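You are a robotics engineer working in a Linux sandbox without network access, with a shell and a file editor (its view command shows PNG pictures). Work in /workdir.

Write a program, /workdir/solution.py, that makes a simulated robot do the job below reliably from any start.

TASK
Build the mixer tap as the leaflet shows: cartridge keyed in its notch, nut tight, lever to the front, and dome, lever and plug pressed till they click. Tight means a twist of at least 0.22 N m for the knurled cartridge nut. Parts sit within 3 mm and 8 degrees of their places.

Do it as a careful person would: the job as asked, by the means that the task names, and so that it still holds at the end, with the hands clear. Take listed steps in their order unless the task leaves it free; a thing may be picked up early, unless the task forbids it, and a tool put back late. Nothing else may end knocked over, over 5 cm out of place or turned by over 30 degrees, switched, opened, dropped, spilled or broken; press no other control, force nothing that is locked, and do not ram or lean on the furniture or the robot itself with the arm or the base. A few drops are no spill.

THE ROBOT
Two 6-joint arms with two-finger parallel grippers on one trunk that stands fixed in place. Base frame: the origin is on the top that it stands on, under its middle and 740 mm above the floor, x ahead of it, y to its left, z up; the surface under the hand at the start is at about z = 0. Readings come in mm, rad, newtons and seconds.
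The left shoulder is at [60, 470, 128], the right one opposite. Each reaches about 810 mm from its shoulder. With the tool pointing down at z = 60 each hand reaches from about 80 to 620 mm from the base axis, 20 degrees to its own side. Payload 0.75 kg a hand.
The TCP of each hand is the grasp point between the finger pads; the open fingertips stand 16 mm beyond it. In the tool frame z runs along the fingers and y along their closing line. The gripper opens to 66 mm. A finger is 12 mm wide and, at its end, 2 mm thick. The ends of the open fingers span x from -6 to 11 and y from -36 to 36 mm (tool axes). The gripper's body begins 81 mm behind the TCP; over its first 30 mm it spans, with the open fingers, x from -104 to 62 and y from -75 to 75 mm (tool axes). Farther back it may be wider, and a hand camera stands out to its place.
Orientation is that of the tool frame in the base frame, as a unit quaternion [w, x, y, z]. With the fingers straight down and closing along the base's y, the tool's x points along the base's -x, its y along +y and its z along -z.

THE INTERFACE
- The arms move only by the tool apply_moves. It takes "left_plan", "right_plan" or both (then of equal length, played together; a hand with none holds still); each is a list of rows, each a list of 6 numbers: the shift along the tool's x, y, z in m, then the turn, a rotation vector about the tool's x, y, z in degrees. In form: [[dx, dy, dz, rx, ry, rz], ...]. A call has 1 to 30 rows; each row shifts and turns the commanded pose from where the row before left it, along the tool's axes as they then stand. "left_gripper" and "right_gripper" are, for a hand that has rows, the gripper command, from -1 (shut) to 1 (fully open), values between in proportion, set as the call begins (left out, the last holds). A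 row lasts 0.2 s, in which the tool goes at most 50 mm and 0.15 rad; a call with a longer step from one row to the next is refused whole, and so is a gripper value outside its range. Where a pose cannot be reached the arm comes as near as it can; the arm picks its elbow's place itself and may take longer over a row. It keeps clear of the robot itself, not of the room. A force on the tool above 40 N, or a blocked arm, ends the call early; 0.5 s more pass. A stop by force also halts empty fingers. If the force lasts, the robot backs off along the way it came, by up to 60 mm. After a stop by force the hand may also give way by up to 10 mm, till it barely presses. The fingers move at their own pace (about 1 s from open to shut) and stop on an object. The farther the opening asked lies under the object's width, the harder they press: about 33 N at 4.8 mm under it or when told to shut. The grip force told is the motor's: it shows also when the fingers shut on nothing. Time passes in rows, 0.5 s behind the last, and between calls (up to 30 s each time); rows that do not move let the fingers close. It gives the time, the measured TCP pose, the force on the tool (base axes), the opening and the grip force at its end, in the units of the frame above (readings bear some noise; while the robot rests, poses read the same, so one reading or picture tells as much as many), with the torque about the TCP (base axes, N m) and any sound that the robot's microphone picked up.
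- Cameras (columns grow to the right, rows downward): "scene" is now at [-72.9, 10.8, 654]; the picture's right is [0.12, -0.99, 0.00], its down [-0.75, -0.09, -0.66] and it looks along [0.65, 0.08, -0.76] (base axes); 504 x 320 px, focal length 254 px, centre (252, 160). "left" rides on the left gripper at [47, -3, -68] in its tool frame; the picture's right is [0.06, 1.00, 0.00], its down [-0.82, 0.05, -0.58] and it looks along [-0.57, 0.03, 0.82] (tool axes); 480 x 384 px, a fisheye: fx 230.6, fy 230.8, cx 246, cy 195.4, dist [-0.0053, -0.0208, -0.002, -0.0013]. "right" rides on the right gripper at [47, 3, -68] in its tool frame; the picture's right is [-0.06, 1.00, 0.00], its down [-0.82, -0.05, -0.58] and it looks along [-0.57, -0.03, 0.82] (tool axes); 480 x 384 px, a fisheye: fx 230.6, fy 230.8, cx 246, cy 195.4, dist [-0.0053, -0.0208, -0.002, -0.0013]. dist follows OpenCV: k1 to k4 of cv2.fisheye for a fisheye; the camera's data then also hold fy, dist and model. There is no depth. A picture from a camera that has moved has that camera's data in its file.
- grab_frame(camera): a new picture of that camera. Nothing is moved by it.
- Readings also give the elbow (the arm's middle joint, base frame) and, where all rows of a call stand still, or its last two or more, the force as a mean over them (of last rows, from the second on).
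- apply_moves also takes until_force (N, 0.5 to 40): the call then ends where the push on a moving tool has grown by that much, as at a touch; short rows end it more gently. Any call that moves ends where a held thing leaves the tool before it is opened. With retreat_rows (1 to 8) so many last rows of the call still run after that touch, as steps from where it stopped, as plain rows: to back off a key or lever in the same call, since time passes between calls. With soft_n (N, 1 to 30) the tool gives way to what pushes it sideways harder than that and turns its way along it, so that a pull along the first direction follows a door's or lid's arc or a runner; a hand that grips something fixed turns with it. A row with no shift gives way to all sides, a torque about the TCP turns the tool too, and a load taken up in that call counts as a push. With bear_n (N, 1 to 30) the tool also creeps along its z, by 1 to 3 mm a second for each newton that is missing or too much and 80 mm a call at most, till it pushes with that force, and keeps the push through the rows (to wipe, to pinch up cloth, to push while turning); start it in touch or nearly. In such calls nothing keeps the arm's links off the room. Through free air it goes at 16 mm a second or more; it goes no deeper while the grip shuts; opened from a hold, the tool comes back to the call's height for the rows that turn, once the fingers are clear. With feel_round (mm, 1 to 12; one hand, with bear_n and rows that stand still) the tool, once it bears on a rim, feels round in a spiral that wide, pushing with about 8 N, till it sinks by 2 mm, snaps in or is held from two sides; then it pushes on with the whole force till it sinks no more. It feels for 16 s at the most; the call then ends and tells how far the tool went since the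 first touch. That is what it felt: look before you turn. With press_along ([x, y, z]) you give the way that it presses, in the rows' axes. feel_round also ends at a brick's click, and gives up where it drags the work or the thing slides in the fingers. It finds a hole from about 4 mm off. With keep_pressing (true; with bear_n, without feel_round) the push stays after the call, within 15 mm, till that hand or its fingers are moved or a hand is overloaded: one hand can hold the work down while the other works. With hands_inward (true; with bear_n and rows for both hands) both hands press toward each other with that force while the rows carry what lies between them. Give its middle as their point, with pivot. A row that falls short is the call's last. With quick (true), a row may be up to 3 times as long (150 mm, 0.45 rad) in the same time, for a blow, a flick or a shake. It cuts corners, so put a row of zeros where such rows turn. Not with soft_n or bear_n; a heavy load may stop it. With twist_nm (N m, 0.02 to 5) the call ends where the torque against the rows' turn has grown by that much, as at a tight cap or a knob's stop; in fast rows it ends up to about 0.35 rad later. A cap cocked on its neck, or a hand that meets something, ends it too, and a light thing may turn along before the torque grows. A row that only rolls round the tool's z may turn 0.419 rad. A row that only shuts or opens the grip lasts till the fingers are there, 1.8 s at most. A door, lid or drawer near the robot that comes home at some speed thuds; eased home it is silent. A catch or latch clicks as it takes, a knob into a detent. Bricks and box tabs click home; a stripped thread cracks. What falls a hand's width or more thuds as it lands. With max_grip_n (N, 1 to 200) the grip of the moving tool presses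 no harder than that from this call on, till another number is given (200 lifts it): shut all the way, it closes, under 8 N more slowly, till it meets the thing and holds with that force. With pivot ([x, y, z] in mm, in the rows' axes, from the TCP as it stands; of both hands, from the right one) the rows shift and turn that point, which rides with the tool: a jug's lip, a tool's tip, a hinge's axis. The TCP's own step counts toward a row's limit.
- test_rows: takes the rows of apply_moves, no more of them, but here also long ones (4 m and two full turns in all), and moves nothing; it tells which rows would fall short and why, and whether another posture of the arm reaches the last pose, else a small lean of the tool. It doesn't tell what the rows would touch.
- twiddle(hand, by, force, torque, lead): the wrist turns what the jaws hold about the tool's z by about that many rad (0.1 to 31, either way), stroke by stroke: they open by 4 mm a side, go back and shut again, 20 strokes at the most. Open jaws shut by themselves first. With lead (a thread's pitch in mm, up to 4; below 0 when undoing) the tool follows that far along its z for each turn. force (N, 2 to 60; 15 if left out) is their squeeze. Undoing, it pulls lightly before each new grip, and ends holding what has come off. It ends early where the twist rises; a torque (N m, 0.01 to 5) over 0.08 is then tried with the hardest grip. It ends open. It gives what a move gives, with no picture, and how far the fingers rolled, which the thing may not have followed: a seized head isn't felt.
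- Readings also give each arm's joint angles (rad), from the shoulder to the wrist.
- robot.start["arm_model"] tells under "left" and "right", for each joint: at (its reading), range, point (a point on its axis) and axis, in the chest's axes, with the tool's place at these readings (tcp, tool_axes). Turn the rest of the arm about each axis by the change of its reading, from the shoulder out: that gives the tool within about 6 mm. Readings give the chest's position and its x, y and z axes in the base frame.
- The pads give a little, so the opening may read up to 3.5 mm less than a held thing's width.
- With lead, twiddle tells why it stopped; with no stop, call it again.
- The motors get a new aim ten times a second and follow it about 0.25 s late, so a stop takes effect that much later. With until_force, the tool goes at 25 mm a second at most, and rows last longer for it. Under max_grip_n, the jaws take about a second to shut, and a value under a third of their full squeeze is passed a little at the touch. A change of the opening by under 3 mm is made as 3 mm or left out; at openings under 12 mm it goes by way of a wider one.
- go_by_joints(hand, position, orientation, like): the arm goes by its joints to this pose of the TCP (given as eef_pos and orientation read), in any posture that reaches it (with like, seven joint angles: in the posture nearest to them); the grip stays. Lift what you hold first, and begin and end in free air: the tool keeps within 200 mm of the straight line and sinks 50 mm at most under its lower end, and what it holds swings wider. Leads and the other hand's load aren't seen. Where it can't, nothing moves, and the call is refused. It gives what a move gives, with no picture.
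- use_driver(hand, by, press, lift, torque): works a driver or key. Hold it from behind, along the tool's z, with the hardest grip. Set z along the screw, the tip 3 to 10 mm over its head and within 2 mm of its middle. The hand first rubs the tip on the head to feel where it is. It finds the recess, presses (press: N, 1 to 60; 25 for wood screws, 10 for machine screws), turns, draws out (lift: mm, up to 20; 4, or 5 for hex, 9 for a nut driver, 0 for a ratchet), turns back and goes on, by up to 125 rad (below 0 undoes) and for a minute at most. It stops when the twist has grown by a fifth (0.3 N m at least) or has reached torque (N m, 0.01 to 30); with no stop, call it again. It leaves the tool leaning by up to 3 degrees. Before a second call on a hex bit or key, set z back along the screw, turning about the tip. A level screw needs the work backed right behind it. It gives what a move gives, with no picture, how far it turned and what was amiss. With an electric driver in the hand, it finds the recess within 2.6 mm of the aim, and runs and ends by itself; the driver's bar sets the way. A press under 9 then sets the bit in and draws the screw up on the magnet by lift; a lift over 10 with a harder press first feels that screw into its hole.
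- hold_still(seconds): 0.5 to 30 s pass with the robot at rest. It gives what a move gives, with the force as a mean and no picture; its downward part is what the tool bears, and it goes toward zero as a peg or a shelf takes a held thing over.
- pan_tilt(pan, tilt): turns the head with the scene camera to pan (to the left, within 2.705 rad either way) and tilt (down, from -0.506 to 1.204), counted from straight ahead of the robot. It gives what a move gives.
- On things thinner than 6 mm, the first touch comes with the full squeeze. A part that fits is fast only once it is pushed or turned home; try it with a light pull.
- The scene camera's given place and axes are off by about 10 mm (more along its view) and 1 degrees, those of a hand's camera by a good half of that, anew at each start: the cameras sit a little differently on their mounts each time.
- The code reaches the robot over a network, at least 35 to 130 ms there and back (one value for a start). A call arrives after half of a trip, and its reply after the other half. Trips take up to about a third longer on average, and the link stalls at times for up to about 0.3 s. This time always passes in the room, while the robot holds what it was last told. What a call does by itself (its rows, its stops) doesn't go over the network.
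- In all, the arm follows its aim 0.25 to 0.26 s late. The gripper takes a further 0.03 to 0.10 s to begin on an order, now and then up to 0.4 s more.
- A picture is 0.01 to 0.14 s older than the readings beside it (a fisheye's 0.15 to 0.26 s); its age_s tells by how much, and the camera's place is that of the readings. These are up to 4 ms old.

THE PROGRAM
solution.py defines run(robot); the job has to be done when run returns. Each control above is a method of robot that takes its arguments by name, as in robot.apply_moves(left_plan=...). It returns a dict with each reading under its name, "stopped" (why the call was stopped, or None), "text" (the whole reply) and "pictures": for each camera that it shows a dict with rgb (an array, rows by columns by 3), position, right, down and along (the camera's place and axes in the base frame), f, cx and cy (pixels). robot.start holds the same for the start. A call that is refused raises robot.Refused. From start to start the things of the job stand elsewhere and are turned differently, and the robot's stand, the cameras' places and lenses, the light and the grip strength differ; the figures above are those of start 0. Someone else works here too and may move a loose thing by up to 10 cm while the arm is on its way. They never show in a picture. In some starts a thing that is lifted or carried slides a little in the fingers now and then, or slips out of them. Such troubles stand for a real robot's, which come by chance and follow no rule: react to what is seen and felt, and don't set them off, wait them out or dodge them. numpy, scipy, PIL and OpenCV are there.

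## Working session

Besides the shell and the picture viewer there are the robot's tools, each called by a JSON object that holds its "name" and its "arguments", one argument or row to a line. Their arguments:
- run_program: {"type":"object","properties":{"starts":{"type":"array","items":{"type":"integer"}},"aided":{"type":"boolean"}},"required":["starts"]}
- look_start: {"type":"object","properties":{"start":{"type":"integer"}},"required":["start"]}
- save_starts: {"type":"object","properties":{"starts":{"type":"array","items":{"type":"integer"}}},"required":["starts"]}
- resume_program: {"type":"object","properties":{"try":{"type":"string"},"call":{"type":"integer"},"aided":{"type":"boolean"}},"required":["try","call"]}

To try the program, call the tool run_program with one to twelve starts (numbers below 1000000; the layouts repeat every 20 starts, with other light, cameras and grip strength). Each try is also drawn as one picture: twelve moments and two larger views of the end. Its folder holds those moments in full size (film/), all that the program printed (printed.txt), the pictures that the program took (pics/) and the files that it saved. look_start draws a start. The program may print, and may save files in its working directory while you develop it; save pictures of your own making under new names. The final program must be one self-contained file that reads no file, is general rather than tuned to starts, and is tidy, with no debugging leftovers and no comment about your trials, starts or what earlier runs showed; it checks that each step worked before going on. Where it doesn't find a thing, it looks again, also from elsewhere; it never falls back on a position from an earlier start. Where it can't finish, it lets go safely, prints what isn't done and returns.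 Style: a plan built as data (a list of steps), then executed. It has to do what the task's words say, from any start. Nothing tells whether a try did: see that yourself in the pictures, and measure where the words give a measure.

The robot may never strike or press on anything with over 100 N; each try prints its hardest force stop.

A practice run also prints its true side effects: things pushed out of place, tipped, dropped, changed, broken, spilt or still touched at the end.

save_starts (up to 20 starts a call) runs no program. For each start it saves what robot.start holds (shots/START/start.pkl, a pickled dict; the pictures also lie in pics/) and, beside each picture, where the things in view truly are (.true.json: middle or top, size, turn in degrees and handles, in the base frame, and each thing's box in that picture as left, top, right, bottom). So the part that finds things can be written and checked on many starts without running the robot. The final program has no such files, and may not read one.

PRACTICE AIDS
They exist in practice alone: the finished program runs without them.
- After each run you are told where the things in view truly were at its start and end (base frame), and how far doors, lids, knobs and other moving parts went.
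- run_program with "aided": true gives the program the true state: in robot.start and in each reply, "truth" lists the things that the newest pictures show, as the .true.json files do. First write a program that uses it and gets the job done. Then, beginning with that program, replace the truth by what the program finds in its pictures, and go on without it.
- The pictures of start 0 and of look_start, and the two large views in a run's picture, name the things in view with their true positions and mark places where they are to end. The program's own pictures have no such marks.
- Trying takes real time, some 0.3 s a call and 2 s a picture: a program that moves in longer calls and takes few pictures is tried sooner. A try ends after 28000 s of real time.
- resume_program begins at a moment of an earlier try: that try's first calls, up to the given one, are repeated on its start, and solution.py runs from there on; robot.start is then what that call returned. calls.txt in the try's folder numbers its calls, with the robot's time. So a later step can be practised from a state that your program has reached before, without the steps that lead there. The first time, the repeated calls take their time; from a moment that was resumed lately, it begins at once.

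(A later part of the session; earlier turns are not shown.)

```bash
cd /workdir; cat src/f_job.py
```

```text
# ------------------------------------------------------------------ room to move

WOOD = grid(np.arange(-60.0, 180, 20), span(280, 20), [BOARD_TOP])
WOOD = WOOD[(WOOD[:, 0] > 60) | (np.abs(WOOD[:, 1]) > 75)]
# Solids are upright boxes with round corners: (x, y, half depth, half width, radius, bottom, top).
# The fixed ones: plate, its guides, ring stands, pegs, and the zones beyond the board's ends.
FIXTURES = np.array([
    [0, 0, 55, 65, 0, 0, PLATE_TOP], *([x, y, 19, 19.5, 0, 0, 21] for x in (-44.5, 44.5) for y in (-54.5, 54.5)),
    *([x, y, 0, 0, radius, 0, top] for x, y in ((-30, 135), (-30, 230), (55, 190)) for radius, top in ((24, 20), (18, 26))),
    [145, 104, 0, 0, 21, 0, 57], [145, -65, 0, 0, 6, 0, 34], [145, -65, 0, 0, 15, 0, 18],
    *([100, y, 100, 60, 60, 0, 130] for y in (-470, 470))])
# Ways in which a thing may shift between the pads, in the tool frame.
PADS = np.array([3.4, 0, 9])
SLIPS = np.array([pose(PADS + [x, 0, z], (0, pitch, 0)) @ pose(-PADS)
                  for x, z, pitch in grid(span(8, 2), span(12, 2), span(24, 6))])
TILES = grid(np.arange(-64.0, 200, 64), span(320, 64), [BOARD_TOP, 20])
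SURVEY = [((-10, 190, 220), 0, 0), ((110, 190, 200), 0, 5), ((80, 230, 200), -70, 0), ((70, 90, 200), -50, 10),
          ((-20, 70, 210), -30, 5)]
WIDE_SURVEY = [((-80, 260, 210), -10, -10), ((30, 330, 230), 20, 0), ((150, 280, 210), -40, 0), ((110, 30, 230), 0, -5),
               ((-70, 60, 230), -60, -10), ((-190, 90, 210), -20, -5), ((-170, 240, 210), -40, -10)]


def hand_points(width):
    """Points on the outside of a hand, in its tool frame."""
    rings = [(16, -5, 10, 3), (4, -11, 14, 11), (-8, -15, 17, 16), (-20, -18, 19, 20), (-34, -25, 25, 25),
             (-48, -31, 31, 30), (-60, -25, 22, 28)]
    fingers = np.vstack([grid(np.linspace(back, front, 4), [0, thick], [z]) for z, back, front, thick in rings])
    return np.vstack(finger_points(fingers, width) + [
        grid([-24, -2, 20], span(78, 13), [-70, -98]), grid([38, 50, 63], [-11, 0, 11], [-66, -90]),
        grid([-120, -102, -84, -65, -42], [-26, 0, 26], [-88, -135]), grid([-42, 0, 42], [-42, 0, 42], [-150, -200])])


def clearance(points, solids):
    """How far points stay from solids and from the leaflet."""
    aside = np.linalg.norm(np.maximum(np.abs(points[:, None, :2] - solids[:, :2]) - solids[:, 2:4], 0), axis=-1)
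    x, _, z = points.T[..., None]
    gaps = np.maximum(aside - solids[:, 4], np.maximum(solids[:, 5] - z, z - solids[:, 6]))
    return min(gaps.min(), (212 + 0.42 * z - x).min())


def hold_at(height, depth, yaw, lean):
    """The tool's pose in the frame of a part that it holds at a height on its axis, with
    the fingertips depth beyond the axis."""
    return hand_pose((0, 0, height), yaw, lean) @ pose((-PADS[0], 0, depth - 16))


def upright_hold(low, high, yaw, lean):
    """A hold between two heights. The fingers toe in, so they bear near their tips."""
    slant = np.radians(lean)
    tips = low + 7 * abs(np.sin(slant))
    bearing = min(max(tips, 0) + 7, (max(tips, 0) + high) / 2)
    return hold_at(bearing, (bearing - tips) / np.cos(slant), yaw, lean)


def rests(shape, hold):
    """Ways to set a held part down: standing, on its side, upside down. Gives for each its
    cost and the part's orientation. It may be left a little tilted, to spare the hand's lean."""
    along = hold[:3, 2]
    side = unit(along * [shape.round, 1, 0])
    for rank, (down, slack) in enumerate(((shape.down, shape.safe_tilt), (side, 8), (UP, shape.safe_tilt))):
        lean = angle_between(down, along)
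        tilt = np.clip(lean - 35, 0, slack)
        if lean - tilt < 56:
            down = turned_towards(down, along, tilt) @ down
            yield 150 * rank + lean + 10 * tilt / slack, turned_towards(down, -UP, angle_between(down, -UP))


class Workbench:
    """Both arms and what they know of the things on the board."""

    def __init__(self, robot):
        self.robot = robot
        self.arms = [Arm(robot, side) for side in ("left", "right")]
        self.parts = [Part("body", upright(0, 0, PLATE_TOP), fitted=True)]
        self.guide, self.snaps_before = self.parts[0], 0

    def note(self, *words):  #dev
        self.robot.log(*words)  #dev

    def axis(self):
        """Where the tap's axis stands, by the part on which the next one is centred."""
        return carry(self.guide.pose, [0, 0, self.guide.shape.height])[:2]

    def top(self):
        """The height of the tap's axis so far."""
        return max(part.pose[2, 3] + part.shape.height for part in self.parts if part.fitted)

    def snaps(self):
        return sum(arm.snaps for arm in self.arms)

    def solids(self, but=None):
        return np.vstack([FIXTURES] + [part.solids() for part in self.parts if part is not but])

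    # -- getting about

    def home(self, arm, out=330):
        return hand_pose((-40, out if arm.side == "left" else -out, 260), 0, 0)

    def travel(self, arm, target):
        """Send the other arm home, then go over everything to target."""
        for other in self.arms:
            if other is not arm and np.linalg.norm(other.tool()[:3, 3] - self.home(other)[:3, 3]) > 30:
                self.route(other, self.home(other))
                other.anchor()
        self.route(arm, target)

    def route(self, arm, target):
        start, points, solids = arm.tool(), hand_points(arm.width), self.solids(arm.load)
        if arm.load is not None:
            points = np.vstack([points] + [hull[::2] for hull in arm.load.hulls(arm.load.in_hand)])

        def lifted(T, height):
            while height > T[2, 3] and arm.solve(raised(T, height - T[2, 3])) is None:
                height -= 10
            return raised(T, max(height - T[2, 3], 0))

        def gap(a, b):
            swept = np.vstack([carry(arm.tool(joints), points) for joints in np.linspace(a, b, 14)])
            return min(clearance(swept, solids), headroom(swept))

        if arm.solve(target) is None:
            raise Trouble("a pose is out of reach")
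        ways, lowest = [], max(start[2, 3], target[2, 3], 70)
        for detour, height in product(([], [arm.solve(self.home(arm, 200))]), np.arange(lowest, max(lowest + 1, 300), 20)):
            first, last = lifted(start, height), lifted(target, height)
            rise = arm.line_to(first) if first[2, 3] > start[2, 3] + 3 else []
            corners = [(rise or [arm.joints])[-1], *detour, arm.solve(last)]
            ways.append((min(map(gap, corners, corners[1:])), rise + corners[1:], last))
            if ways[-1][0] > 14:
                break
        room, path, last = max(ways, key=BY_SCORE)
        self.note("route", arm.side, target[:3, 3], "room", round(room), "top", round(last[2, 3]))  #dev
        if not arm.follow(path) or last[2, 3] > target[2, 3] + 1 and not arm.go(target):
            raise Trouble(f"the {arm.side} arm was stopped on its way")

    def strain(self, arm, tool):
        """How far a pose stretches the arm beyond comfort."""
        wrist = carry(inverse(arm.from_base) @ tool, [0, 0, -200])
        return max(np.linalg.norm(wrist - arm.pivots[1]) - 545, 0)

    def outward(self, arm, place):
        """The bearing of a place from the arm's shoulder."""
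        x, y = place[:2] - carry(arm.from_base, arm.pivots[1])[:2]
        return np.degrees(np.arctan2(y, x))

    # -- looking

    def look(self, arm, tag=""):
        """A picture whose camera pose is checked against the board."""
        view = arm.snap()
        before = view.camera  #dev
        if arm.load is not None:
            arm.load.pose = arm.tool() @ arm.load.in_hand
        view.registered = arm.register(view, board_outline(view.camera[:3, 3]),
                                       [hull for part in self.parts for hull in part.hulls()])
        view.balance(WOOD, view.without([hull for part in self.parts for hull in part.hulls()]))
        if arm.load is not None:
            arm.load.pose = arm.tool() @ arm.load.in_hand
        k = self.robot.keep(tag, view=view, side=arm.side, tool=arm.tool(), width=arm.width, parts=[(p.name, p.pose) for p in self.parts])  #dev
        self.note("look", k, tag, view.registered and (round(view.fit_info.hits), round(float(view.fit_info.share), 2)), difference(view.camera, before))  #dev
        return view

    def sight(self, view, part):
        near = [other for other in self.parts if other is not part and np.linalg.norm(other.pose[:3, 3] - part.pose[:3, 3]) < 250]
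        return [Sight(view, view.clear, near)]

    def calibrate(self):
        """Find the board, and where each hand and its camera truly are. Gives the views."""
        board = find_board(View(self.robot.start["pictures"]["scene"]))
        for pan, tilt in ((0.0, 0.9), (0.25, 0.8), (-0.25, 0.8)):
            if board is None:
                self.robot.pan_tilt(pan=pan, tilt=tilt)
                board = find_board(View(self.robot.grab_frame(camera="scene")["pictures"]["scene"]))
        if board is None:
            raise Trouble("the board with the tap body is not in sight")
        views = []
        for arm in self.arms:
            arm.from_base = inverse(board)
            arm.find_mount([(self.robot.start["pictures"][arm.side], OPEN)])
            views.append(self.look(arm, "start"))
            arm.anchor()
        for arm in self.arms:
            arm.follow([arm.solve(self.home(arm))])
        return views

    def look_from(self, arm, target):
        """A list with the view from target or from above it; empty where neither can be had."""
        for extra in range(0, 120, 20):
            above = raised(target, extra)
            if arm.solve(above) is not None and clearance(carry(above, hand_points(OPEN)), self.solids()) > 20:
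                if arm.width < OPEN - 3:
                    arm.set_grip(OPEN)
                self.travel(arm, above)
                return [self.look(arm, "survey")]
        return []

    def tour(self, stops):
        """Views of the board from these stops of the left hand and their mirror images."""
        return [view for (arm, way), (place, yaw, lean) in product(zip(self.arms, (1, -1)), stops)
                for view in self.look_from(arm, hand_pose(np.multiply(place, [1, way, 1]), yaw * way, lean))]

    def unexplained(self, views):
        """Sights of all that is not a known part."""
        hulls = [hull for part in self.parts for hull in part.hulls()]
        return [Sight(view, view.without(hulls), []) for view in views if view.registered]

    def loose(self, name):
        return [part for part in self.parts if part.name == name and not part.fitted]

    def fits_in(self, name, where):
        """Whether no known part is already there."""
        middle = carry(where, SHAPES[name].middle)
        return all(np.linalg.norm(part.middle() - middle) > min(part.shape.height, SHAPES[name].height) / 2 + 1
                   for part in self.parts)

    def survey(self, names, views=()):
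        """Find those of the named parts that stand on the board. Gives the views."""
        views = [*views, *self.tour(SURVEY)]
        self.parts = [part for part in self.parts if part.fitted]
        sights = self.unexplained(views)
        finds = [(find, name) for name in set(names) for find in search_upright(sights, SHAPES[name], TILES)]
        for find, name in sorted(finds, key=lambda entry: -entry[0].merit):
            room = min(np.linalg.norm((part.pose - find.pose)[:2, 3]) - part.shape.radius for part in self.parts)
            if find.merit > 0.42 and len(self.loose(name)) < names.count(name) and room > SHAPES[name].radius - 6:
                self.parts.append(Part(name, find.pose))
                self.note("found", name, find.pose[:3, 3], "yaw", round(yaw_of(find.pose)), "tilt", round(tilt_of(find.pose), 1), round(find.merit, 2))  #dev
        return views

    def leads(self, views, shape, last):
        """Places where these views suggest a part that was last seen at last."""
        places = grid(np.arange(-310, 225, 6 * shape.pace), span(400, 6 * shape.pace), [0])
        places[:, 2] = ground_at(places) + shape.radius / 2 + shape.height / 4 + 6
        sights, finds, given = self.unexplained(views), [], []
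        merits = detail_at(sights, shape, places) * np.exp(-np.linalg.norm((places - last)[:, :2], axis=1) / 250)
        for rank, k in enumerate(np.argsort(-merits)[:80]):
            finds = sorted(finds + search_tumbled(sights, shape, places[k], 2)[:1], key=BY_SCORE)
            self.note("   lead", places[k], round(merits[k], 3), *[(round(float(f.merit), 2), carry(f.pose, shape.middle), round(tilt_of(f.pose))) for f in finds[-1:]])  #dev
            if finds and finds[-1].merit > max(0.5 - 0.012 * rank, 0.28) and len(given) < 6:
                lead = carry(finds.pop().pose, shape.middle)
                if all(np.linalg.norm(lead - other) > 12 for other in given):
                    given.append(lead)
                    yield lead

    def look_round(self, part):
        """Close views of a part's place from three sides."""
        views, middle = [], part.middle()
        arm = min(self.arms, key=lambda arm: np.linalg.norm(middle - carry(arm.from_base, arm.pivots[1])))
        for yaw in self.outward(arm, middle) + np.array([-65, 0, 65, 35, -35, -100, 100]):
            if len(views) < 3:
                views += self.look_from(arm, hand_pose(middle, yaw, 12) @ pose((26, 0, -73 - part.shape.radius)))
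        return views

    def study(self, name, middle):
        """Look at a place closely. Tells whether the named part is there."""
        part = Part(name, pose(middle - SHAPES[name].middle))
        views = self.look_round(part)
        sights = [sight for view in views for sight in self.sight(view, part)]
        finds = search_tumbled(sights, part.shape, middle, 6)
        if finds and np.linalg.norm(carry(finds[0].pose, part.shape.middle) - middle) > 8:
            finds += search_tumbled(sights, part.shape, carry(finds[0].pose, part.shape.middle), 6)
        for find in sorted(finds, key=BY_SCORE, reverse=True)[:1]:
            self.note("   study", name, len(views), carry(find.pose, part.shape.middle), "tilt", round(tilt_of(find.pose)), np.array([(f.merit, tilt_of(f.pose)) for f in finds[:5]]).ravel(), self.robot.true(name, find.pose))  #dev
            if find.merit > 0.42 and self.fits_in(name, find.pose):
                part.pose = find.pose if part.shape.bars else min(find.pose @ np.array(part.shape.flips), key=tilt_of)
                self.parts.append(part)
                return True
        return False

    def spot(self, arm, part, reach):
        """Look at a loose part and correct its pose."""
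        tilt = 3 if part.name in ("spout", "lever") or tilt_of(part.pose) > 4 else 0.5
        find = track(self.sight(self.look(arm, "spot " + part.name), part), part.shape, part.pose,
                     shifted(part.pose, grid(span(reach, 2), span(reach, 2), [0])), np.diag([3, 3, 1, tilt, tilt, 4]) ** 2)
        self.note("   spot", find.pose[:3, 3], difference(find.pose, part.pose), round(find.hits), round(find.share, 2), round(find.merit, 2), self.robot.true(part.name, find.pose))  #dev
        if find.merit < 0.38:
            raise Trouble(f"the {part.name} is no longer where it was")
        part.pose = find.pose

    def check_hold(self, arm):
        """Look how the part sits in the hand. Gives the view."""
        part, view = arm.load, self.look(arm, "hold " + arm.load.name)
        axes = np.kron(np.eye(2), arm.tool()[:3, :3])
        find = track(self.sight(view, part), part.shape, part.pose, arm.tool() @ SLIPS @ part.in_hand,
                     axes @ np.diag([2.0, 1, 2, 1.5, 4, 2]) ** 2 @ axes.T)
        self.note("   hold", arm.width, axes.T @ difference(find.pose, part.pose), round(find.hits), round(find.share, 2), round(find.merit, 2), "tilt", round(tilt_of(find.pose), 1), self.robot.true(part.name, find.pose))  #dev
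        if arm.width < part.shape.radius or find.merit < 0.3:
            raise Trouble(f"the {part.name} is not in the hand as it should be")
        part.pose, part.in_hand = find.pose, inverse(arm.tool()) @ find.pose
        return view

    def find_axis(self, view):
        where, fit = refit(self.sight(view, self.guide), self.guide.shape, self.guide.pose,
                           np.diag([0.8, 0.8, 0.8, 0.05, 0.05, 0.5]) ** 2, (5, 3, 2, 2))
        self.note("   axis", self.guide.name, where[:3, 3], round(fit.hits), round(fit.share, 2))  #dev
        if fit.hits > 12 and fit.share > 0.35:
            self.guide.pose = where

    def inspect(self, views, step, part, yaw):
        """Look how far down the tap a part has gone. Tells whether it is seen there."""
        if not views:
            return False
        finds = []
        for z in np.arange(step.seat, step.way[0] + 16, 12):
            part.pose = upright(*self.axis(), z, yaw)
            sights = [sight for view in views for sight in self.sight(view, part)]
            finds.append(track(sights, part.shape, part.pose, shifted(part.pose, grid([0], [0], span(6, 1.5))),
                               np.diag([0.6, 0.6, 1.5, 1.5, 1.5, 4]) ** 2))
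        find = max(finds, key=BY_SCORE)
        self.note("   inspect", part.name, find.pose[:3, 3], "tilt", round(tilt_of(find.pose), 1), "yaw", round(yaw_of(find.pose), 1), round(find.hits), round(find.share, 2), np.array([f.merit for f in finds]), self.robot.true(part.name, find.pose))  #dev
        part.pose = find.pose
        return find.merit > 0.43 and find.pose[2, 3] > step.seat - (2 if len(views) > 1 else 4)
```

```bash
cd /workdir; cat src/g_build.py
```

```text
# ------------------------------------------------------------------ the job

# grip: the radius at which the pads hold a part, and between which heights; side: how far
# round from the part's front the hand looks; lean: the best lean of the hand; yaws: how the
# part may be turned on the tap; way: the height of its underside where it first fits
# closely, and those through which it is lowered; seat: where it ends; top: the opening and
# the height at which the fingertips press on it; finish: what makes it fast.
Step = namedtuple("Step", "name grip sides lean yaws way seat top finish")
PLAN = [
    Step("black ring", (28.4, -1, 12), None, 15, None, (124, 119, 112, 98, 70, 48), 24, (48, 12), "slide"),
    Step("white ring", (28.4, -3.5, 6), None, 15, None, (124, 119, 112, 98, 70, 50), 36, (48, 6), "slide"),
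    Step("spout", (28.6, 30, 50), (-125, -55, 55, 125), 15, (150, 165, 180, 195), (124, 119, 112, 98, 80, 60, 45), 42, (48, 50), "slide"),
    Step("white ring", (28.4, -3.5, 6), None, 15, None, (124, 119, 112, 105, 99), 92, (48, 6), "slide"),
    Step("cartridge", (17, 23, 40), (180,), 15, (180,), (124, 119, 112, 104), 92, (14, 55), "seat"),
    Step("nut", (24.5, 4, 19), None, 10, None, (132, 127, 121), 116, None, "screw"),
    Step("dome", (29, 18, 36), None, 10, None, (135, 130, 122, 112, 104), 98.6, (32, 45.3), "click"),
    Step("lever", (20.7, 3, 24), (0, 180), 10, (180,), (162, 158, 155, 151), 148, (24, 24), "click"),
    Step("plug", (8.9, 7.5, 13), None, 10, None, (174, 172, 170), 166, (0, 14.6), "click"),
]
# Which way a fitted part is to point, and where the fingers go astride it (radius, height, width).
Aim = namedtuple("Aim", "name yaw radius height width")
AIMS = [Aim("spout", 270, 122, 62, 21), Aim("lever", 180, 72, 38, 15)]
# Where to try again around the axis when a part catches on a rim.
SHIFTS = np.vstack([np.zeros((2, 3)), 1.1 * heading(np.arange(0, 360, 90)), 1.9 * heading(np.arange(45, 360, 90))])[:, :2]
NUT_TWIST = 0.42
ATTEMPTS = 8


def awkwardness(step, yaw):
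    """The cost of holding a part from this side."""
    if step.sides is None:
        return 0
    return (2 if step.name == "spout" else 0.15) * np.abs(wrap(yaw - np.array(step.sides))).min()


def opening_for(step):
    return min(2 * step.grip[0] + 22, OPEN)


def seated(step, part):
    return part.pose[2, 3] - step.seat < (4 if step.finish == "slide" else 3) and tilt_of(part.pose) < 6


class Job(Workbench):
    """Builds the tap, one step of the plan after the other."""

    def next_part(self, step):
        if not self.loose(step.name):
            raise Trouble(f"the {step.name} is nowhere to be seen")
        return min(self.loose(step.name), key=lambda part: np.hypot(*part.pose[:2, 3]))

    def on_tap(self, step, part):
        keyed = step.yaws is not None and len(step.yaws) == 1
        return np.linalg.norm(part.pose[:2, 3] - self.axis()) < 4 and step.seat - 4 < part.pose[2, 3] < step.way[1] + 1 \
            and tilt_of(part.pose) < 12 and not (keyed and abs(wrap(yaw_of(part.pose) - step.yaws[0])) > 15)

    def find_again(self, steps, last):
        """After a mishap, find the parts for these steps. The first one, last seen at last,
        may be on the tap or lie anywhere, turned any way."""
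        step, names, shape = steps[0], [step.name for step in steps], SHAPES[steps[0].name]
        views = self.survey(names)
        if len(self.loose(step.name)) == names.count(step.name):
            part = self.next_part(step)
            self.parts.remove(part)
            if self.study(step.name, part.middle()):
                return
        part = Part(step.name, upright(0, 0, step.seat))
        near = [view for view in views if view.registered and np.hypot(*view.camera[:2, 3]) < 220]
        on_tap = [part.middle() for yaw in step.yaws or (0,) if self.inspect(near, step, part, yaw)][:1]
        if np.hypot(*last[:2]) < 70:
            on_tap.append(np.r_[self.axis(), self.top() + shape.height / 2 - 5])
        if not any(self.study(step.name, place) for place in on_tap):
            views += self.tour(WIDE_SURVEY)
            any(self.study(step.name, place) for place in self.leads(views, shape, last))

    # -- taking a part

    def room_to_take(self, step, part, hold):
        """How far the hand stays from other things, from the part's own bars, and from the ground."""
        hand, take, solids = hand_points(opening_for(step)), part.pose @ hold, self.solids(part)
        return (clearance(np.vstack([carry(drawn_back(take, by), hand) for by in (0, 15, 35, 55)]), solids),
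                part.shape.bar_gap(carry(hold, np.vstack([hand, hand_points(2 * step.grip[0])]))),
                headroom(carry(take, hand)))

    def cost_to_take(self, step, part, arm, hold):
        take = part.pose @ hold
        if arm.solve(take) is None or arm.solve(drawn_back(take, 55)) is None:
            return np.inf
        room, gap, above = self.room_to_take(step, part, hold)
        return 2 * max(10 - room, 0) + 3 * max(3 - gap, 0) if min(room, gap, above) > 0.2 else np.inf

    def plan_grip(self, step, part):
        """Choose the arm, its hold on a standing part, and the part's yaw on the tap; or None."""
        options, (_, low, high) = [], step.grip
        for arm, (yaw, lean) in product(self.arms, grid(np.arange(-175, 180, 10), np.arange(0, 36, 5))):
            hold = upright_hold(low, high, yaw, lean)
            take, outward = part.pose @ hold, self.outward(arm, self.axis())
            cost = 0.6 * abs(lean - step.lean) + awkwardness(step, yaw) + 0.5 * max(155 - tilt_of(take), 0) \
                + 0.06 * abs(wrap(yaw_of(take) + 180 - self.outward(arm, take[:2, 3]))) + 0.4 * self.strain(arm, raised(take, 50))
            for end in step.yaws or [outward - yaw]:
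                over = upright(*self.axis(), self.top() + 25, end) @ hold
                options.append((cost + 0.08 * abs(wrap(end + yaw - outward)) + 0.4 * self.strain(arm, over), arm, yaw, lean, end))
        least, best = np.inf, None
        for cost, arm, yaw, lean, end in sorted(options, key=BY_SCORE):
            if cost > least or tilt_of(part.pose) > 48:
                break
            hold = upright_hold(low, high, yaw, lean)
            short = np.clip(1.5 - self.room_to_take(step, part, hold)[2], 0, high - low - 4)
            hold = upright_hold(low + short, high, yaw, lean)
            put = upright(*self.axis(), self.top(), end) @ hold
            if arm.solve(put) is not None and arm.solve(raised(put, 25)) is not None:
                cost += self.cost_to_take(step, part, arm, hold) + short
                if cost < least:
                    least, best = cost, (arm, hold, end)
        if best:  #dev
            self.note("plan", step.name, best[0].side, "cost", round(least), "room", np.array(self.room_to_take(step, part, best[1])), "side", round(wrap(yaw_of(best[1]) + 180)), "end", round(best[2]), "hand yaw", round(wrap(yaw_of(part.pose @ best[1]) + 180)), "lean", round(180 - tilt_of(best[1])))  #dev
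        return best

    def take(self, step, part, arm, hold, level=True):
        """Pick a part up; with level, bring it upright as it rises."""
        take, back = part.pose @ hold, drawn_back(part.pose @ hold, 1)[:3, 3] - (part.pose @ hold)[:3, 3]
        wall = carry(part.pose, drum(step.grip[0], 0, step.grip[2]))
        depth = ((wall - carry(take, [PADS[0], 0, 16])) @ back).max()
        arm.set_grip(opening_for(step))
        self.travel(arm, drawn_back(part.pose @ hold, depth + 40))
        self.spot(arm, part, 12)
        arm.go(drawn_back(part.pose @ hold, depth + 12))
        self.spot(arm, part, 6)
        arm.go(drawn_back(part.pose @ hold, depth + 5), within=1.5)
        if not arm.go(part.pose @ hold, within=1.3):
            raise Trouble(f"the fingers met something beside the {step.name}")
        self.spot(arm, part, 4)
        if np.linalg.norm(difference(part.pose @ hold, arm.tool())[:3]) > 2:
            arm.go(part.pose @ hold, within=1.3)
        self.note("   at", difference(part.pose @ hold, arm.tool()))  #dev
        arm.set_grip(0)
        self.note("   shut", arm.width, arm.reply[arm.side + "_grip_force"], difference(part.pose @ hold, arm.tool()))  #dev
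        arm.load, part.in_hand = part, inverse(arm.tool()) @ part.pose
        self.check_hold(arm)
        if abs(arm.width - 2 * step.grip[0]) > 4.5:
            raise Trouble(f"the {step.name} was not gripped across its middle")
        for lift in (10, 15, 15, 15) if step.name == "spout" else (12, 20):
            target = raised(part.pose, lift)
            if level:
                target = upright(*target[:3, 3], yaw_of(target))
            if not arm.go(target @ inverse(part.in_hand), free=False):
                raise Trouble(f"the {step.name} could not be lifted")
            self.check_hold(arm)

    def let_go(self, arm, rise):
        """Open the hand a little and draw it back."""
        part, arm.load, arm.lost, width = arm.load, None, False, arm.width
        if part is not None:
            part.pose, part.in_hand, width = arm.tool() @ part.in_hand, None, max(width, 2 * part.shape.radius - 2)
        arm.set_grip(min(width + 14, OPEN))
        while rise > 5 and arm.solve(drawn_back(arm.tool(), rise)) is None:
            rise -= 5
        arm.go(drawn_back(arm.tool(), rise))

    # -- setting a part down

    def plan_place(self, arm, part, hold, turn):
        """The tool's pose that sets a part, so held and turned, on a free spot; or None."""
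        hand, solids, options = carry(hold, hand_points(OPEN)), self.solids(part), []
        own = np.vstack(part.shape.hulls)
        for yaw in range(0, 360, 30):
            start = upright(0, 0, 0, yaw) @ pose(turn=turn) @ pose(-part.shape.middle)
            start = raised(start, BOARD_TOP - carry(start, own)[:, 2].min())
            for x, y in grid(np.arange(-30, 151, 30), span(240, 30)):
                where = pose((x, y, 0)) @ start
                if headroom(carry(where, hand)) < 0.5:
                    continue
                room = min(clearance(carry(where, own[::3]), solids), clearance(carry(where, hand), solids) + 12, 30)
                # The next hold comes from the part's top, which is best turned to the robot.
                cost = 0.03 * np.hypot(*(where - part.pose)[:2, 3]) + 8 * where[0, 2] - room \
                    + 0.05 * abs(wrap(yaw_of(where @ hold) + 180 - self.outward(arm, where[:3, 3])))
                options += [(cost, where @ hold)] * int(room > 14)
        return next((target for _, target in sorted(options, key=BY_SCORE)
                     if arm.solve(target) is not None and arm.solve(drawn_back(target, 50)) is not None), None)

    def put_down(self, arm):
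        """Set what the hand holds on a free spot of the board, as upright as can be."""
        part = arm.load
        for _, turn in rests(part.shape, inverse(part.in_hand)):
            target = self.plan_place(arm, part, inverse(part.in_hand), turn)
            if target is not None:
                where = target @ part.in_hand
                self.note("   put down", part.name, where[:3, 3], "tilt", round(tilt_of(where)), "lean", round(180 - tilt_of(target)))  #dev
                self.travel(arm, raised(target, 20))
                self.check_hold(arm)
                arm.go(raised(target, 3 - headroom(np.vstack(part.hulls(target @ part.in_hand)))))
                arm.go(raised(arm.tool(), -3), free=False)
                return self.let_go(arm, 50)
        raise Trouble(f"there is no place to set the {part.name} down")

    def turn_up(self, step, part):
        """Take a part that lies badly and set it down better."""
        _, low, high = max(part.shape.walls)
        options, least, best = [], np.inf, None
        for height, yaw, lean in grid(np.linspace(low, high, 7)[1::2], np.arange(-175, 180, 10), np.arange(-175, 180, 10)):
            hold = hold_at(height, min(7, part.shape.radius / 2), yaw, lean)
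            take = part.pose @ hold
            if tilt_of(take) > 124:
                cost = 0.8 * (180 - tilt_of(take)) + 40 * abs(take[2, 1]) + 0.3 * awkwardness(step, yaw) \
                    + 0.5 * abs(height - part.shape.height / 2)
                options += [(cost + extra, arm, hold, turn) for extra, turn in rests(part.shape, hold) for arm in self.arms]
        for cost, arm, hold, turn in sorted(options, key=BY_SCORE):
            if cost > least:
                break
            cost += 0.4 * self.strain(arm, part.pose @ hold) + self.cost_to_take(step, part, arm, hold)
            if cost < least - 3 and self.plan_place(arm, part, hold, turn) is not None:
                least, best = cost, (arm, hold)
        if best is None:
            raise Trouble(f"there is no way to take the {step.name}")
        self.note("turn up", step.name, best[0].side, "cost", round(least), "tilt", round(tilt_of(part.pose)), "lean", round(180 - tilt_of(part.pose @ best[1])), "room", np.array(self.room_to_take(step, part, best[1])))  #dev
        self.take(step, part, *best, level=False)
        self.put_down(best[0])
        self.parts.remove(part)
        if not self.study(step.name, part.middle()):
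            raise Trouble(f"the {step.name} has rolled away")

    def clear_hands(self):
        """After a mishap: put down what is still held and take both hands home."""
        for arm in self.arms:
            part = arm.load
            if part is not None and not arm.lost and abs(arm.width - 2 * part.shape.radius) < 5:
                part.pose = arm.tool() @ part.in_hand
                over_tap = np.hypot(*part.pose[:2, 3]) < 5 and part.pose[2, 3] < self.top() + 2
                if not over_tap and headroom(np.vstack(part.hulls())) > 12:
                    with suppress(Trouble):
                        self.put_down(arm)
            arm.set_grip(arm.width, max_grip_n=200)
            if arm.load is not None:
                self.let_go(arm, 40)
        for arm in sorted(self.arms, key=lambda arm: abs(arm.tool()[1, 3])):
            self.route(arm, self.home(arm))
            arm.anchor()

    # -- putting it on

    def aim(self, arm, z, yaw, shift=(0, 0)):
        return upright(*(self.axis() + shift), z, yaw) @ inverse(arm.load.in_hand)

    def height(self, arm):
        return (arm.tool() @ arm.load.in_hand)[2, 3]

    def lower(self, step, arm, end, shift):
        """Lower the held part along its way. Tells whether it got through."""
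        start, drift = self.height(arm), arm.drift.copy()
        for z in step.way[1:]:
            for _ in range(3):
                before = self.height(arm)
                if before < z + 2:
                    break
                went = arm.go(self.aim(arm, z, end, shift))
                self.state(arm, f"down {z}")  #dev
                if not went or self.height(arm) > max(before - 1, z + 2):
                    arm.drift = drift * went
                    return False
            if start > z == step.way[2]:
                self.check_hold(arm)
        return True

    def thread(self, step, arm, end):
        """Line the held part up with the tap and lower it, anew wherever it catches."""
        ledge = step.way[0]
        for shift in SHIFTS:
            arm.go(self.aim(arm, ledge + 11, end, shift))
            arm.go(self.aim(arm, ledge + 6, end, shift))
            self.find_axis(self.check_hold(arm))
            arm.go(self.aim(arm, ledge + 3, end, shift), within=1.2)
            self.state(arm, "over")  #dev
            if self.lower(step, arm, end, shift):
                return
            ledge = self.height(arm)
        raise Trouble(f"the {step.name} does not go on")

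    def state(self, arm, what):  #dev
        where = arm.tool() @ arm.load.in_hand  #dev
        self.note("   ", what, where[:3, 3] - [*self.axis(), 0], "tilt", round(tilt_of(where), 1), "yaw", round(yaw_of(where), 1), "F", arm.force, "w", arm.width)  #dev

    def put_on(self, step, part, arm, hold, end):
        self.take(step, part, arm, hold)
        self.snaps_before = self.snaps()
        self.travel(arm, self.aim(arm, self.top() + 22, end))
        self.find_axis(self.check_hold(arm))
        if self.top() > step.way[0] + 10:
            arm.go(self.aim(arm, self.top() + 4, end))
        self.thread(step, arm, end)
        if step.finish == "click":
            for force in (0, 4, 8, 12, 15):
                z = self.height(arm)
                if self.clicked() or not arm.push(self.aim(arm, z - 2, end), force, np.r_[self.axis(), z]):
                    break
                self.state(arm, f"push {force}")  #dev
            arm.go(arm.tool(), free=False)
        self.let_go(arm, max(self.top() + 20 - arm.tool()[2, 3], 28))
        self.check_place(arm, step, part)

    def check_place(self, arm, step, part):
        """Look whether a part is on the tap: from where the hand is, and in doubt from all round."""
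        def shown_by(views):
            return self.inspect(views, step, part, yaw) and self.on_tap(step, part)

        yaw = yaw_of(part.pose)
        if not shown_by([self.look(arm, "check " + step.name)]) and not shown_by(self.look_round(part)):
            raise Trouble(f"the {step.name} is not on the tap")

    # -- making it fast

    def clicked(self):
        return self.snaps() > self.snaps_before

    def press(self, step, part, forces):
        """Press a part down with the fingertips, ever harder, till it is home."""
        (width, top), options = step.top, []
        low = max(part.pose[2, 3] + top, 50)
        high = max(low, self.top()) + 22
        for arm, lean in product(self.arms, (5, 10, 15, 20, 25)):
            hold = hand_pose((0, 0, 0), self.outward(arm, self.axis()), lean) @ pose((-9, 0, -16))
            over = pose((*self.axis(), high + 3)) @ hold
            if arm.solve(over) is not None:
                options.append((lean + self.strain(arm, over) + 0.02 * np.linalg.norm(arm.tool()[:3, 3] - over[:3, 3]), arm, hold))
        _, arm, hold = min(options, key=BY_SCORE)

        def tips_at(z):
            return pose((*self.axis(), z)) @ hold

        def tips():
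            return (arm.tool() @ inverse(hold))[2, 3]

        self.travel(arm, tips_at(high))
        self.find_axis(self.look(arm, "press " + step.name))
        arm.set_grip(width)
        arm.go(tips_at(low + 9))
        arm.go(tips_at(low + 4), within=1.2)
        for force in forces:
            z, snaps = tips(), self.snaps()
            went = arm.push(tips_at(max(z - 2, 50)), force, np.r_[self.axis(), z])
            self.note("   press", force, (arm.tool() @ inverse(hold))[:3, 3] - [*self.axis(), top], arm.force, arm.width)  #dev
            down = tips() < step.seat + top + 1.3 and z - tips() < 0.4
            if not went or self.snaps() > snaps or down and (step.finish != "click" or self.clicked()):
                break
        felt = tips() - top
        arm.go(tips_at(tips() + 8), free=False)
        self.let_go(arm, max(high - arm.tool()[2, 3], 15))
        self.check_place(arm, step, part)
        part.pose[2, 3] = min(part.pose[2, 3], max(felt, step.seat))

    def slide(self, step, part):
        if not seated(step, part):
            self.press(step, part, (0, 2, 4, 4, 6, 6, 6, 6))

    def seat(self, step, part):
        self.press(step, part, (0, 0, 4, 8, 12, 15, 18, 21, 24, 27, 30, 33, 36))

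    def click(self, step, part):
        if not self.clicked() or part.pose[2, 3] > step.seat + 3:
            self.press(step, part, (0, 0, 4, 8, 12, 16, 20, 24, 28, 32, 36, 42))
        if not self.clicked():
            raise Stuck(f"the {step.name} has not clicked")

    def screw(self, step, part):
        """Turn the nut down stroke by stroke with the wrist's roll, then tighten it."""
        def around(arm, z):
            return hand_pose((*self.axis(), z + 19), self.outward(arm, self.axis()), 0)

        def roll(angle, **options):
            return arm.play([np.r_[arm.command[:5], clockwise * angle]], rests=2, **options)

        arm = min(self.arms, key=lambda arm: self.strain(arm, around(arm, 150)) - 0.05 * self.outward(arm, self.axis()))
        arm.set_grip(62)
        self.travel(arm, around(arm, self.top() - 7))
        self.find_axis(self.look(arm, "screw"))
        clockwise, tight = -np.sign(arm.chain(arm.joints)[1][5, 5]), False
        for stroke in range(7):
            z = max(part.pose[2, 3] - stroke, step.seat)
            arm.go(around(arm, z + 5) if stroke == 0 else hand_pose((*self.axis(), z + 24), yaw_of(arm.tool()) + 180, 0))
            roll(-2.8)
            arm.go(hand_pose((*self.axis(), z + 19), yaw_of(arm.tool()) + 180, 0), within=1.2)
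            arm.set_grip(0, max_grip_n=20)
            arm.push(raised(arm.tool(), -1), 1.5, arm.tool()[:3, 3])
            loose = all(roll(angle, twist_nm=0.3) for angle in (-1.4, 0, 1.4, 2.7))
            self.note("   stroke", stroke, arm.side, loose, round(arm.joints[5], 2), arm.width, arm.force, arm.reply[arm.side + "_torque"], arm.tool()[:3, 3], self.robot.true("nut", part.pose))  #dev
            for _ in range(0 if loose else 10):
                roll(clockwise * arm.command[5] + 0.02)
                self.note("   tighten", round(arm.command[5] - arm.joints[5], 3), round(arm.joints[5], 3), arm.reply[arm.side + "_torque"])  #dev
                tight = abs(arm.reply[arm.side + "_torque"][2]) > NUT_TWIST
                if tight:
                    break
            arm.set_grip(62, max_grip_n=200)
            if tight:
                break
        self.let_go(arm, 35)
        self.check_place(arm, step, part)
        if not tight:
            raise Stuck("the nut does not come tight")

    def attempt(self, step, anew):
        """One go at a step; with anew, a part that is already on the tap is put on afresh."""
        part = self.next_part(step)
        if anew or not self.on_tap(step, part):
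            for _ in range(4):
                plan = self.plan_grip(step, part)
                if plan is not None:
                    break
                self.turn_up(step, part)
                part = self.parts[-1]
            else:
                raise Trouble(f"the {step.name} does not come to stand")
            self.put_on(step, part, *plan)
        getattr(self, step.finish)(step, part)
        if not seated(step, part):
            if not self.inspect(self.look_round(part), step, part, yaw_of(part.pose)) or not seated(step, part):
                raise Stuck(f"the {step.name} does not sit in its place")
        part.pose, part.fitted = upright(*self.axis(), step.seat, yaw_of(part.pose)), True
        self.guide = part if step.name in ("cartridge", "lever") else self.guide

    def fit(self, steps):
        """Carry out the first of these steps, trying again after a mishap."""
        step, stuck, self.snaps_before = steps[0], 0, self.snaps()
        for attempt in range(ATTEMPTS):
            try:
                if attempt:
                    last = self.next_part(step).middle() if self.loose(step.name) else np.zeros(3)
                    self.clear_hands()
                    self.find_again(steps, last)
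                    save(self, f"found{attempt}_{len(steps)}")  #dev
                return self.attempt(step, anew=stuck > 0 and stuck % 2 == 0)
            except (Trouble, self.robot.Refused) as trouble:
                stuck += isinstance(trouble, Stuck)
                print(f"{step.name}: {trouble}")
                self.note("TROUBLE", step.name, trouble)  #dev
        raise Trouble(f"the {step.name} could not be fitted")

    # -- pointing the spout and the lever

    def swivel(self, aim):
        """Swing a fitted part round with the fingers astride its tube or handle."""
        part = next(part for part in self.parts if part.name == aim.name)
        hand, solids = hand_points(aim.width + 30), self.solids(part)

        def astride(yaw, lean):
            return upright(*self.axis(), part.pose[2, 3], yaw) @ hand_pose((aim.radius, 0, aim.height), 180, lean)

        def reach(arm, lean, yaw):
            for end in np.r_[np.arange(yaw, aim.yaw, 5 if yaw < aim.yaw else -5), aim.yaw]:
                joints = arm.solve(astride(end, lean))
                if joints is None or joints[4] < 0.55 or arm.solve(raised(astride(end, lean), 55)) is None \
                        or clearance(carry(astride(end, lean), hand), solids) < 8:
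                    break
                yaw = end
            return yaw

        for _ in range(5):
            yaw = yaw_of(part.pose) % 360
            _, arm, lean = min([(abs(reach(arm, lean, yaw) - aim.yaw) + 0.2 * abs(lean - 15)
                                 + 0.1 * self.strain(arm, astride(yaw, lean)), arm, lean)
                                for arm, lean in product(self.arms, (5, 10, 15, 20, 25))], key=BY_SCORE)
            end = reach(arm, lean, yaw)
            self.note("swivel", part.name, arm.side, lean, yaw, end)  #dev
            arm.set_grip(aim.width + 30)
            self.travel(arm, raised(astride(yaw, lean), 55))
            if abs(wrap(self.check_turn(arm, part) - aim.yaw)) < 3:
                return
            yaw = yaw_of(part.pose) % 360
            arm.go(astride(yaw, lean))
            arm.set_grip(aim.width + 9)
            path = [arm.solve(astride(turn, lean), arm.joints[5]) for turn in np.linspace(yaw, end, int(abs(end - yaw) / 4) + 2)[1:]]
            arm.follow([joints for joints in path if joints is not None], free=False)
            arm.go(astride(end, lean), free=False)
            arm.set_grip(aim.width + 2)
            self.note("   swept", arm.force, arm.width, difference(arm.tool(), astride(end, lean)))  #dev
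            arm.set_grip(aim.width + 30)
            part.pose = upright(*part.pose[:3, 3], end)
            arm.go(raised(arm.tool(), 50))
            if abs(wrap(self.check_turn(arm, part) - aim.yaw)) < 3:
                return
        raise Trouble(f"the {aim.name} does not point the right way")

    def check_turn(self, arm, part):
        """Look which way a fitted spout or lever points."""
        turns = part.pose @ np.array([upright(0, 0, 0, yaw) for yaw in span(16, 1)])
        find = track(self.sight(self.look(arm, "turn " + part.name), part), part.shape, part.pose, turns,
                     np.diag([0.7, 0.7, 0.7, 0.5, 0.5, 4]) ** 2)
        self.note("   turn", part.name, round(yaw_of(find.pose), 1), round(find.hits), round(find.share, 2), round(find.merit, 2), self.robot.true(part.name, find.pose))  #dev
        part.pose = upright(*part.pose[:3, 3], yaw_of(find.pose))
        return yaw_of(part.pose)


def run(robot):
    robot = Spy(robot)  #dev
    job, steps = Job(robot), list(PLAN)
    try:
        job.survey([step.name for step in steps], job.calibrate())
        while steps:
            save(job, f"step{len(PLAN) - len(steps)}")  #dev
            job.fit(steps)
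            steps.pop(0)
        save(job, "swivel")  #dev
        for aim in AIMS:
            job.swivel(aim)
    except (Trouble, robot.Refused) as trouble:
        print(f"Stopped: {trouble}. Not done:", ", ".join([step.name for step in steps] + ["pointing the spout"]))
    try:
        job.clear_hands()
    except (Trouble, robot.Refused) as trouble:
        print(f"The hands could not be taken clear: {trouble}")
```

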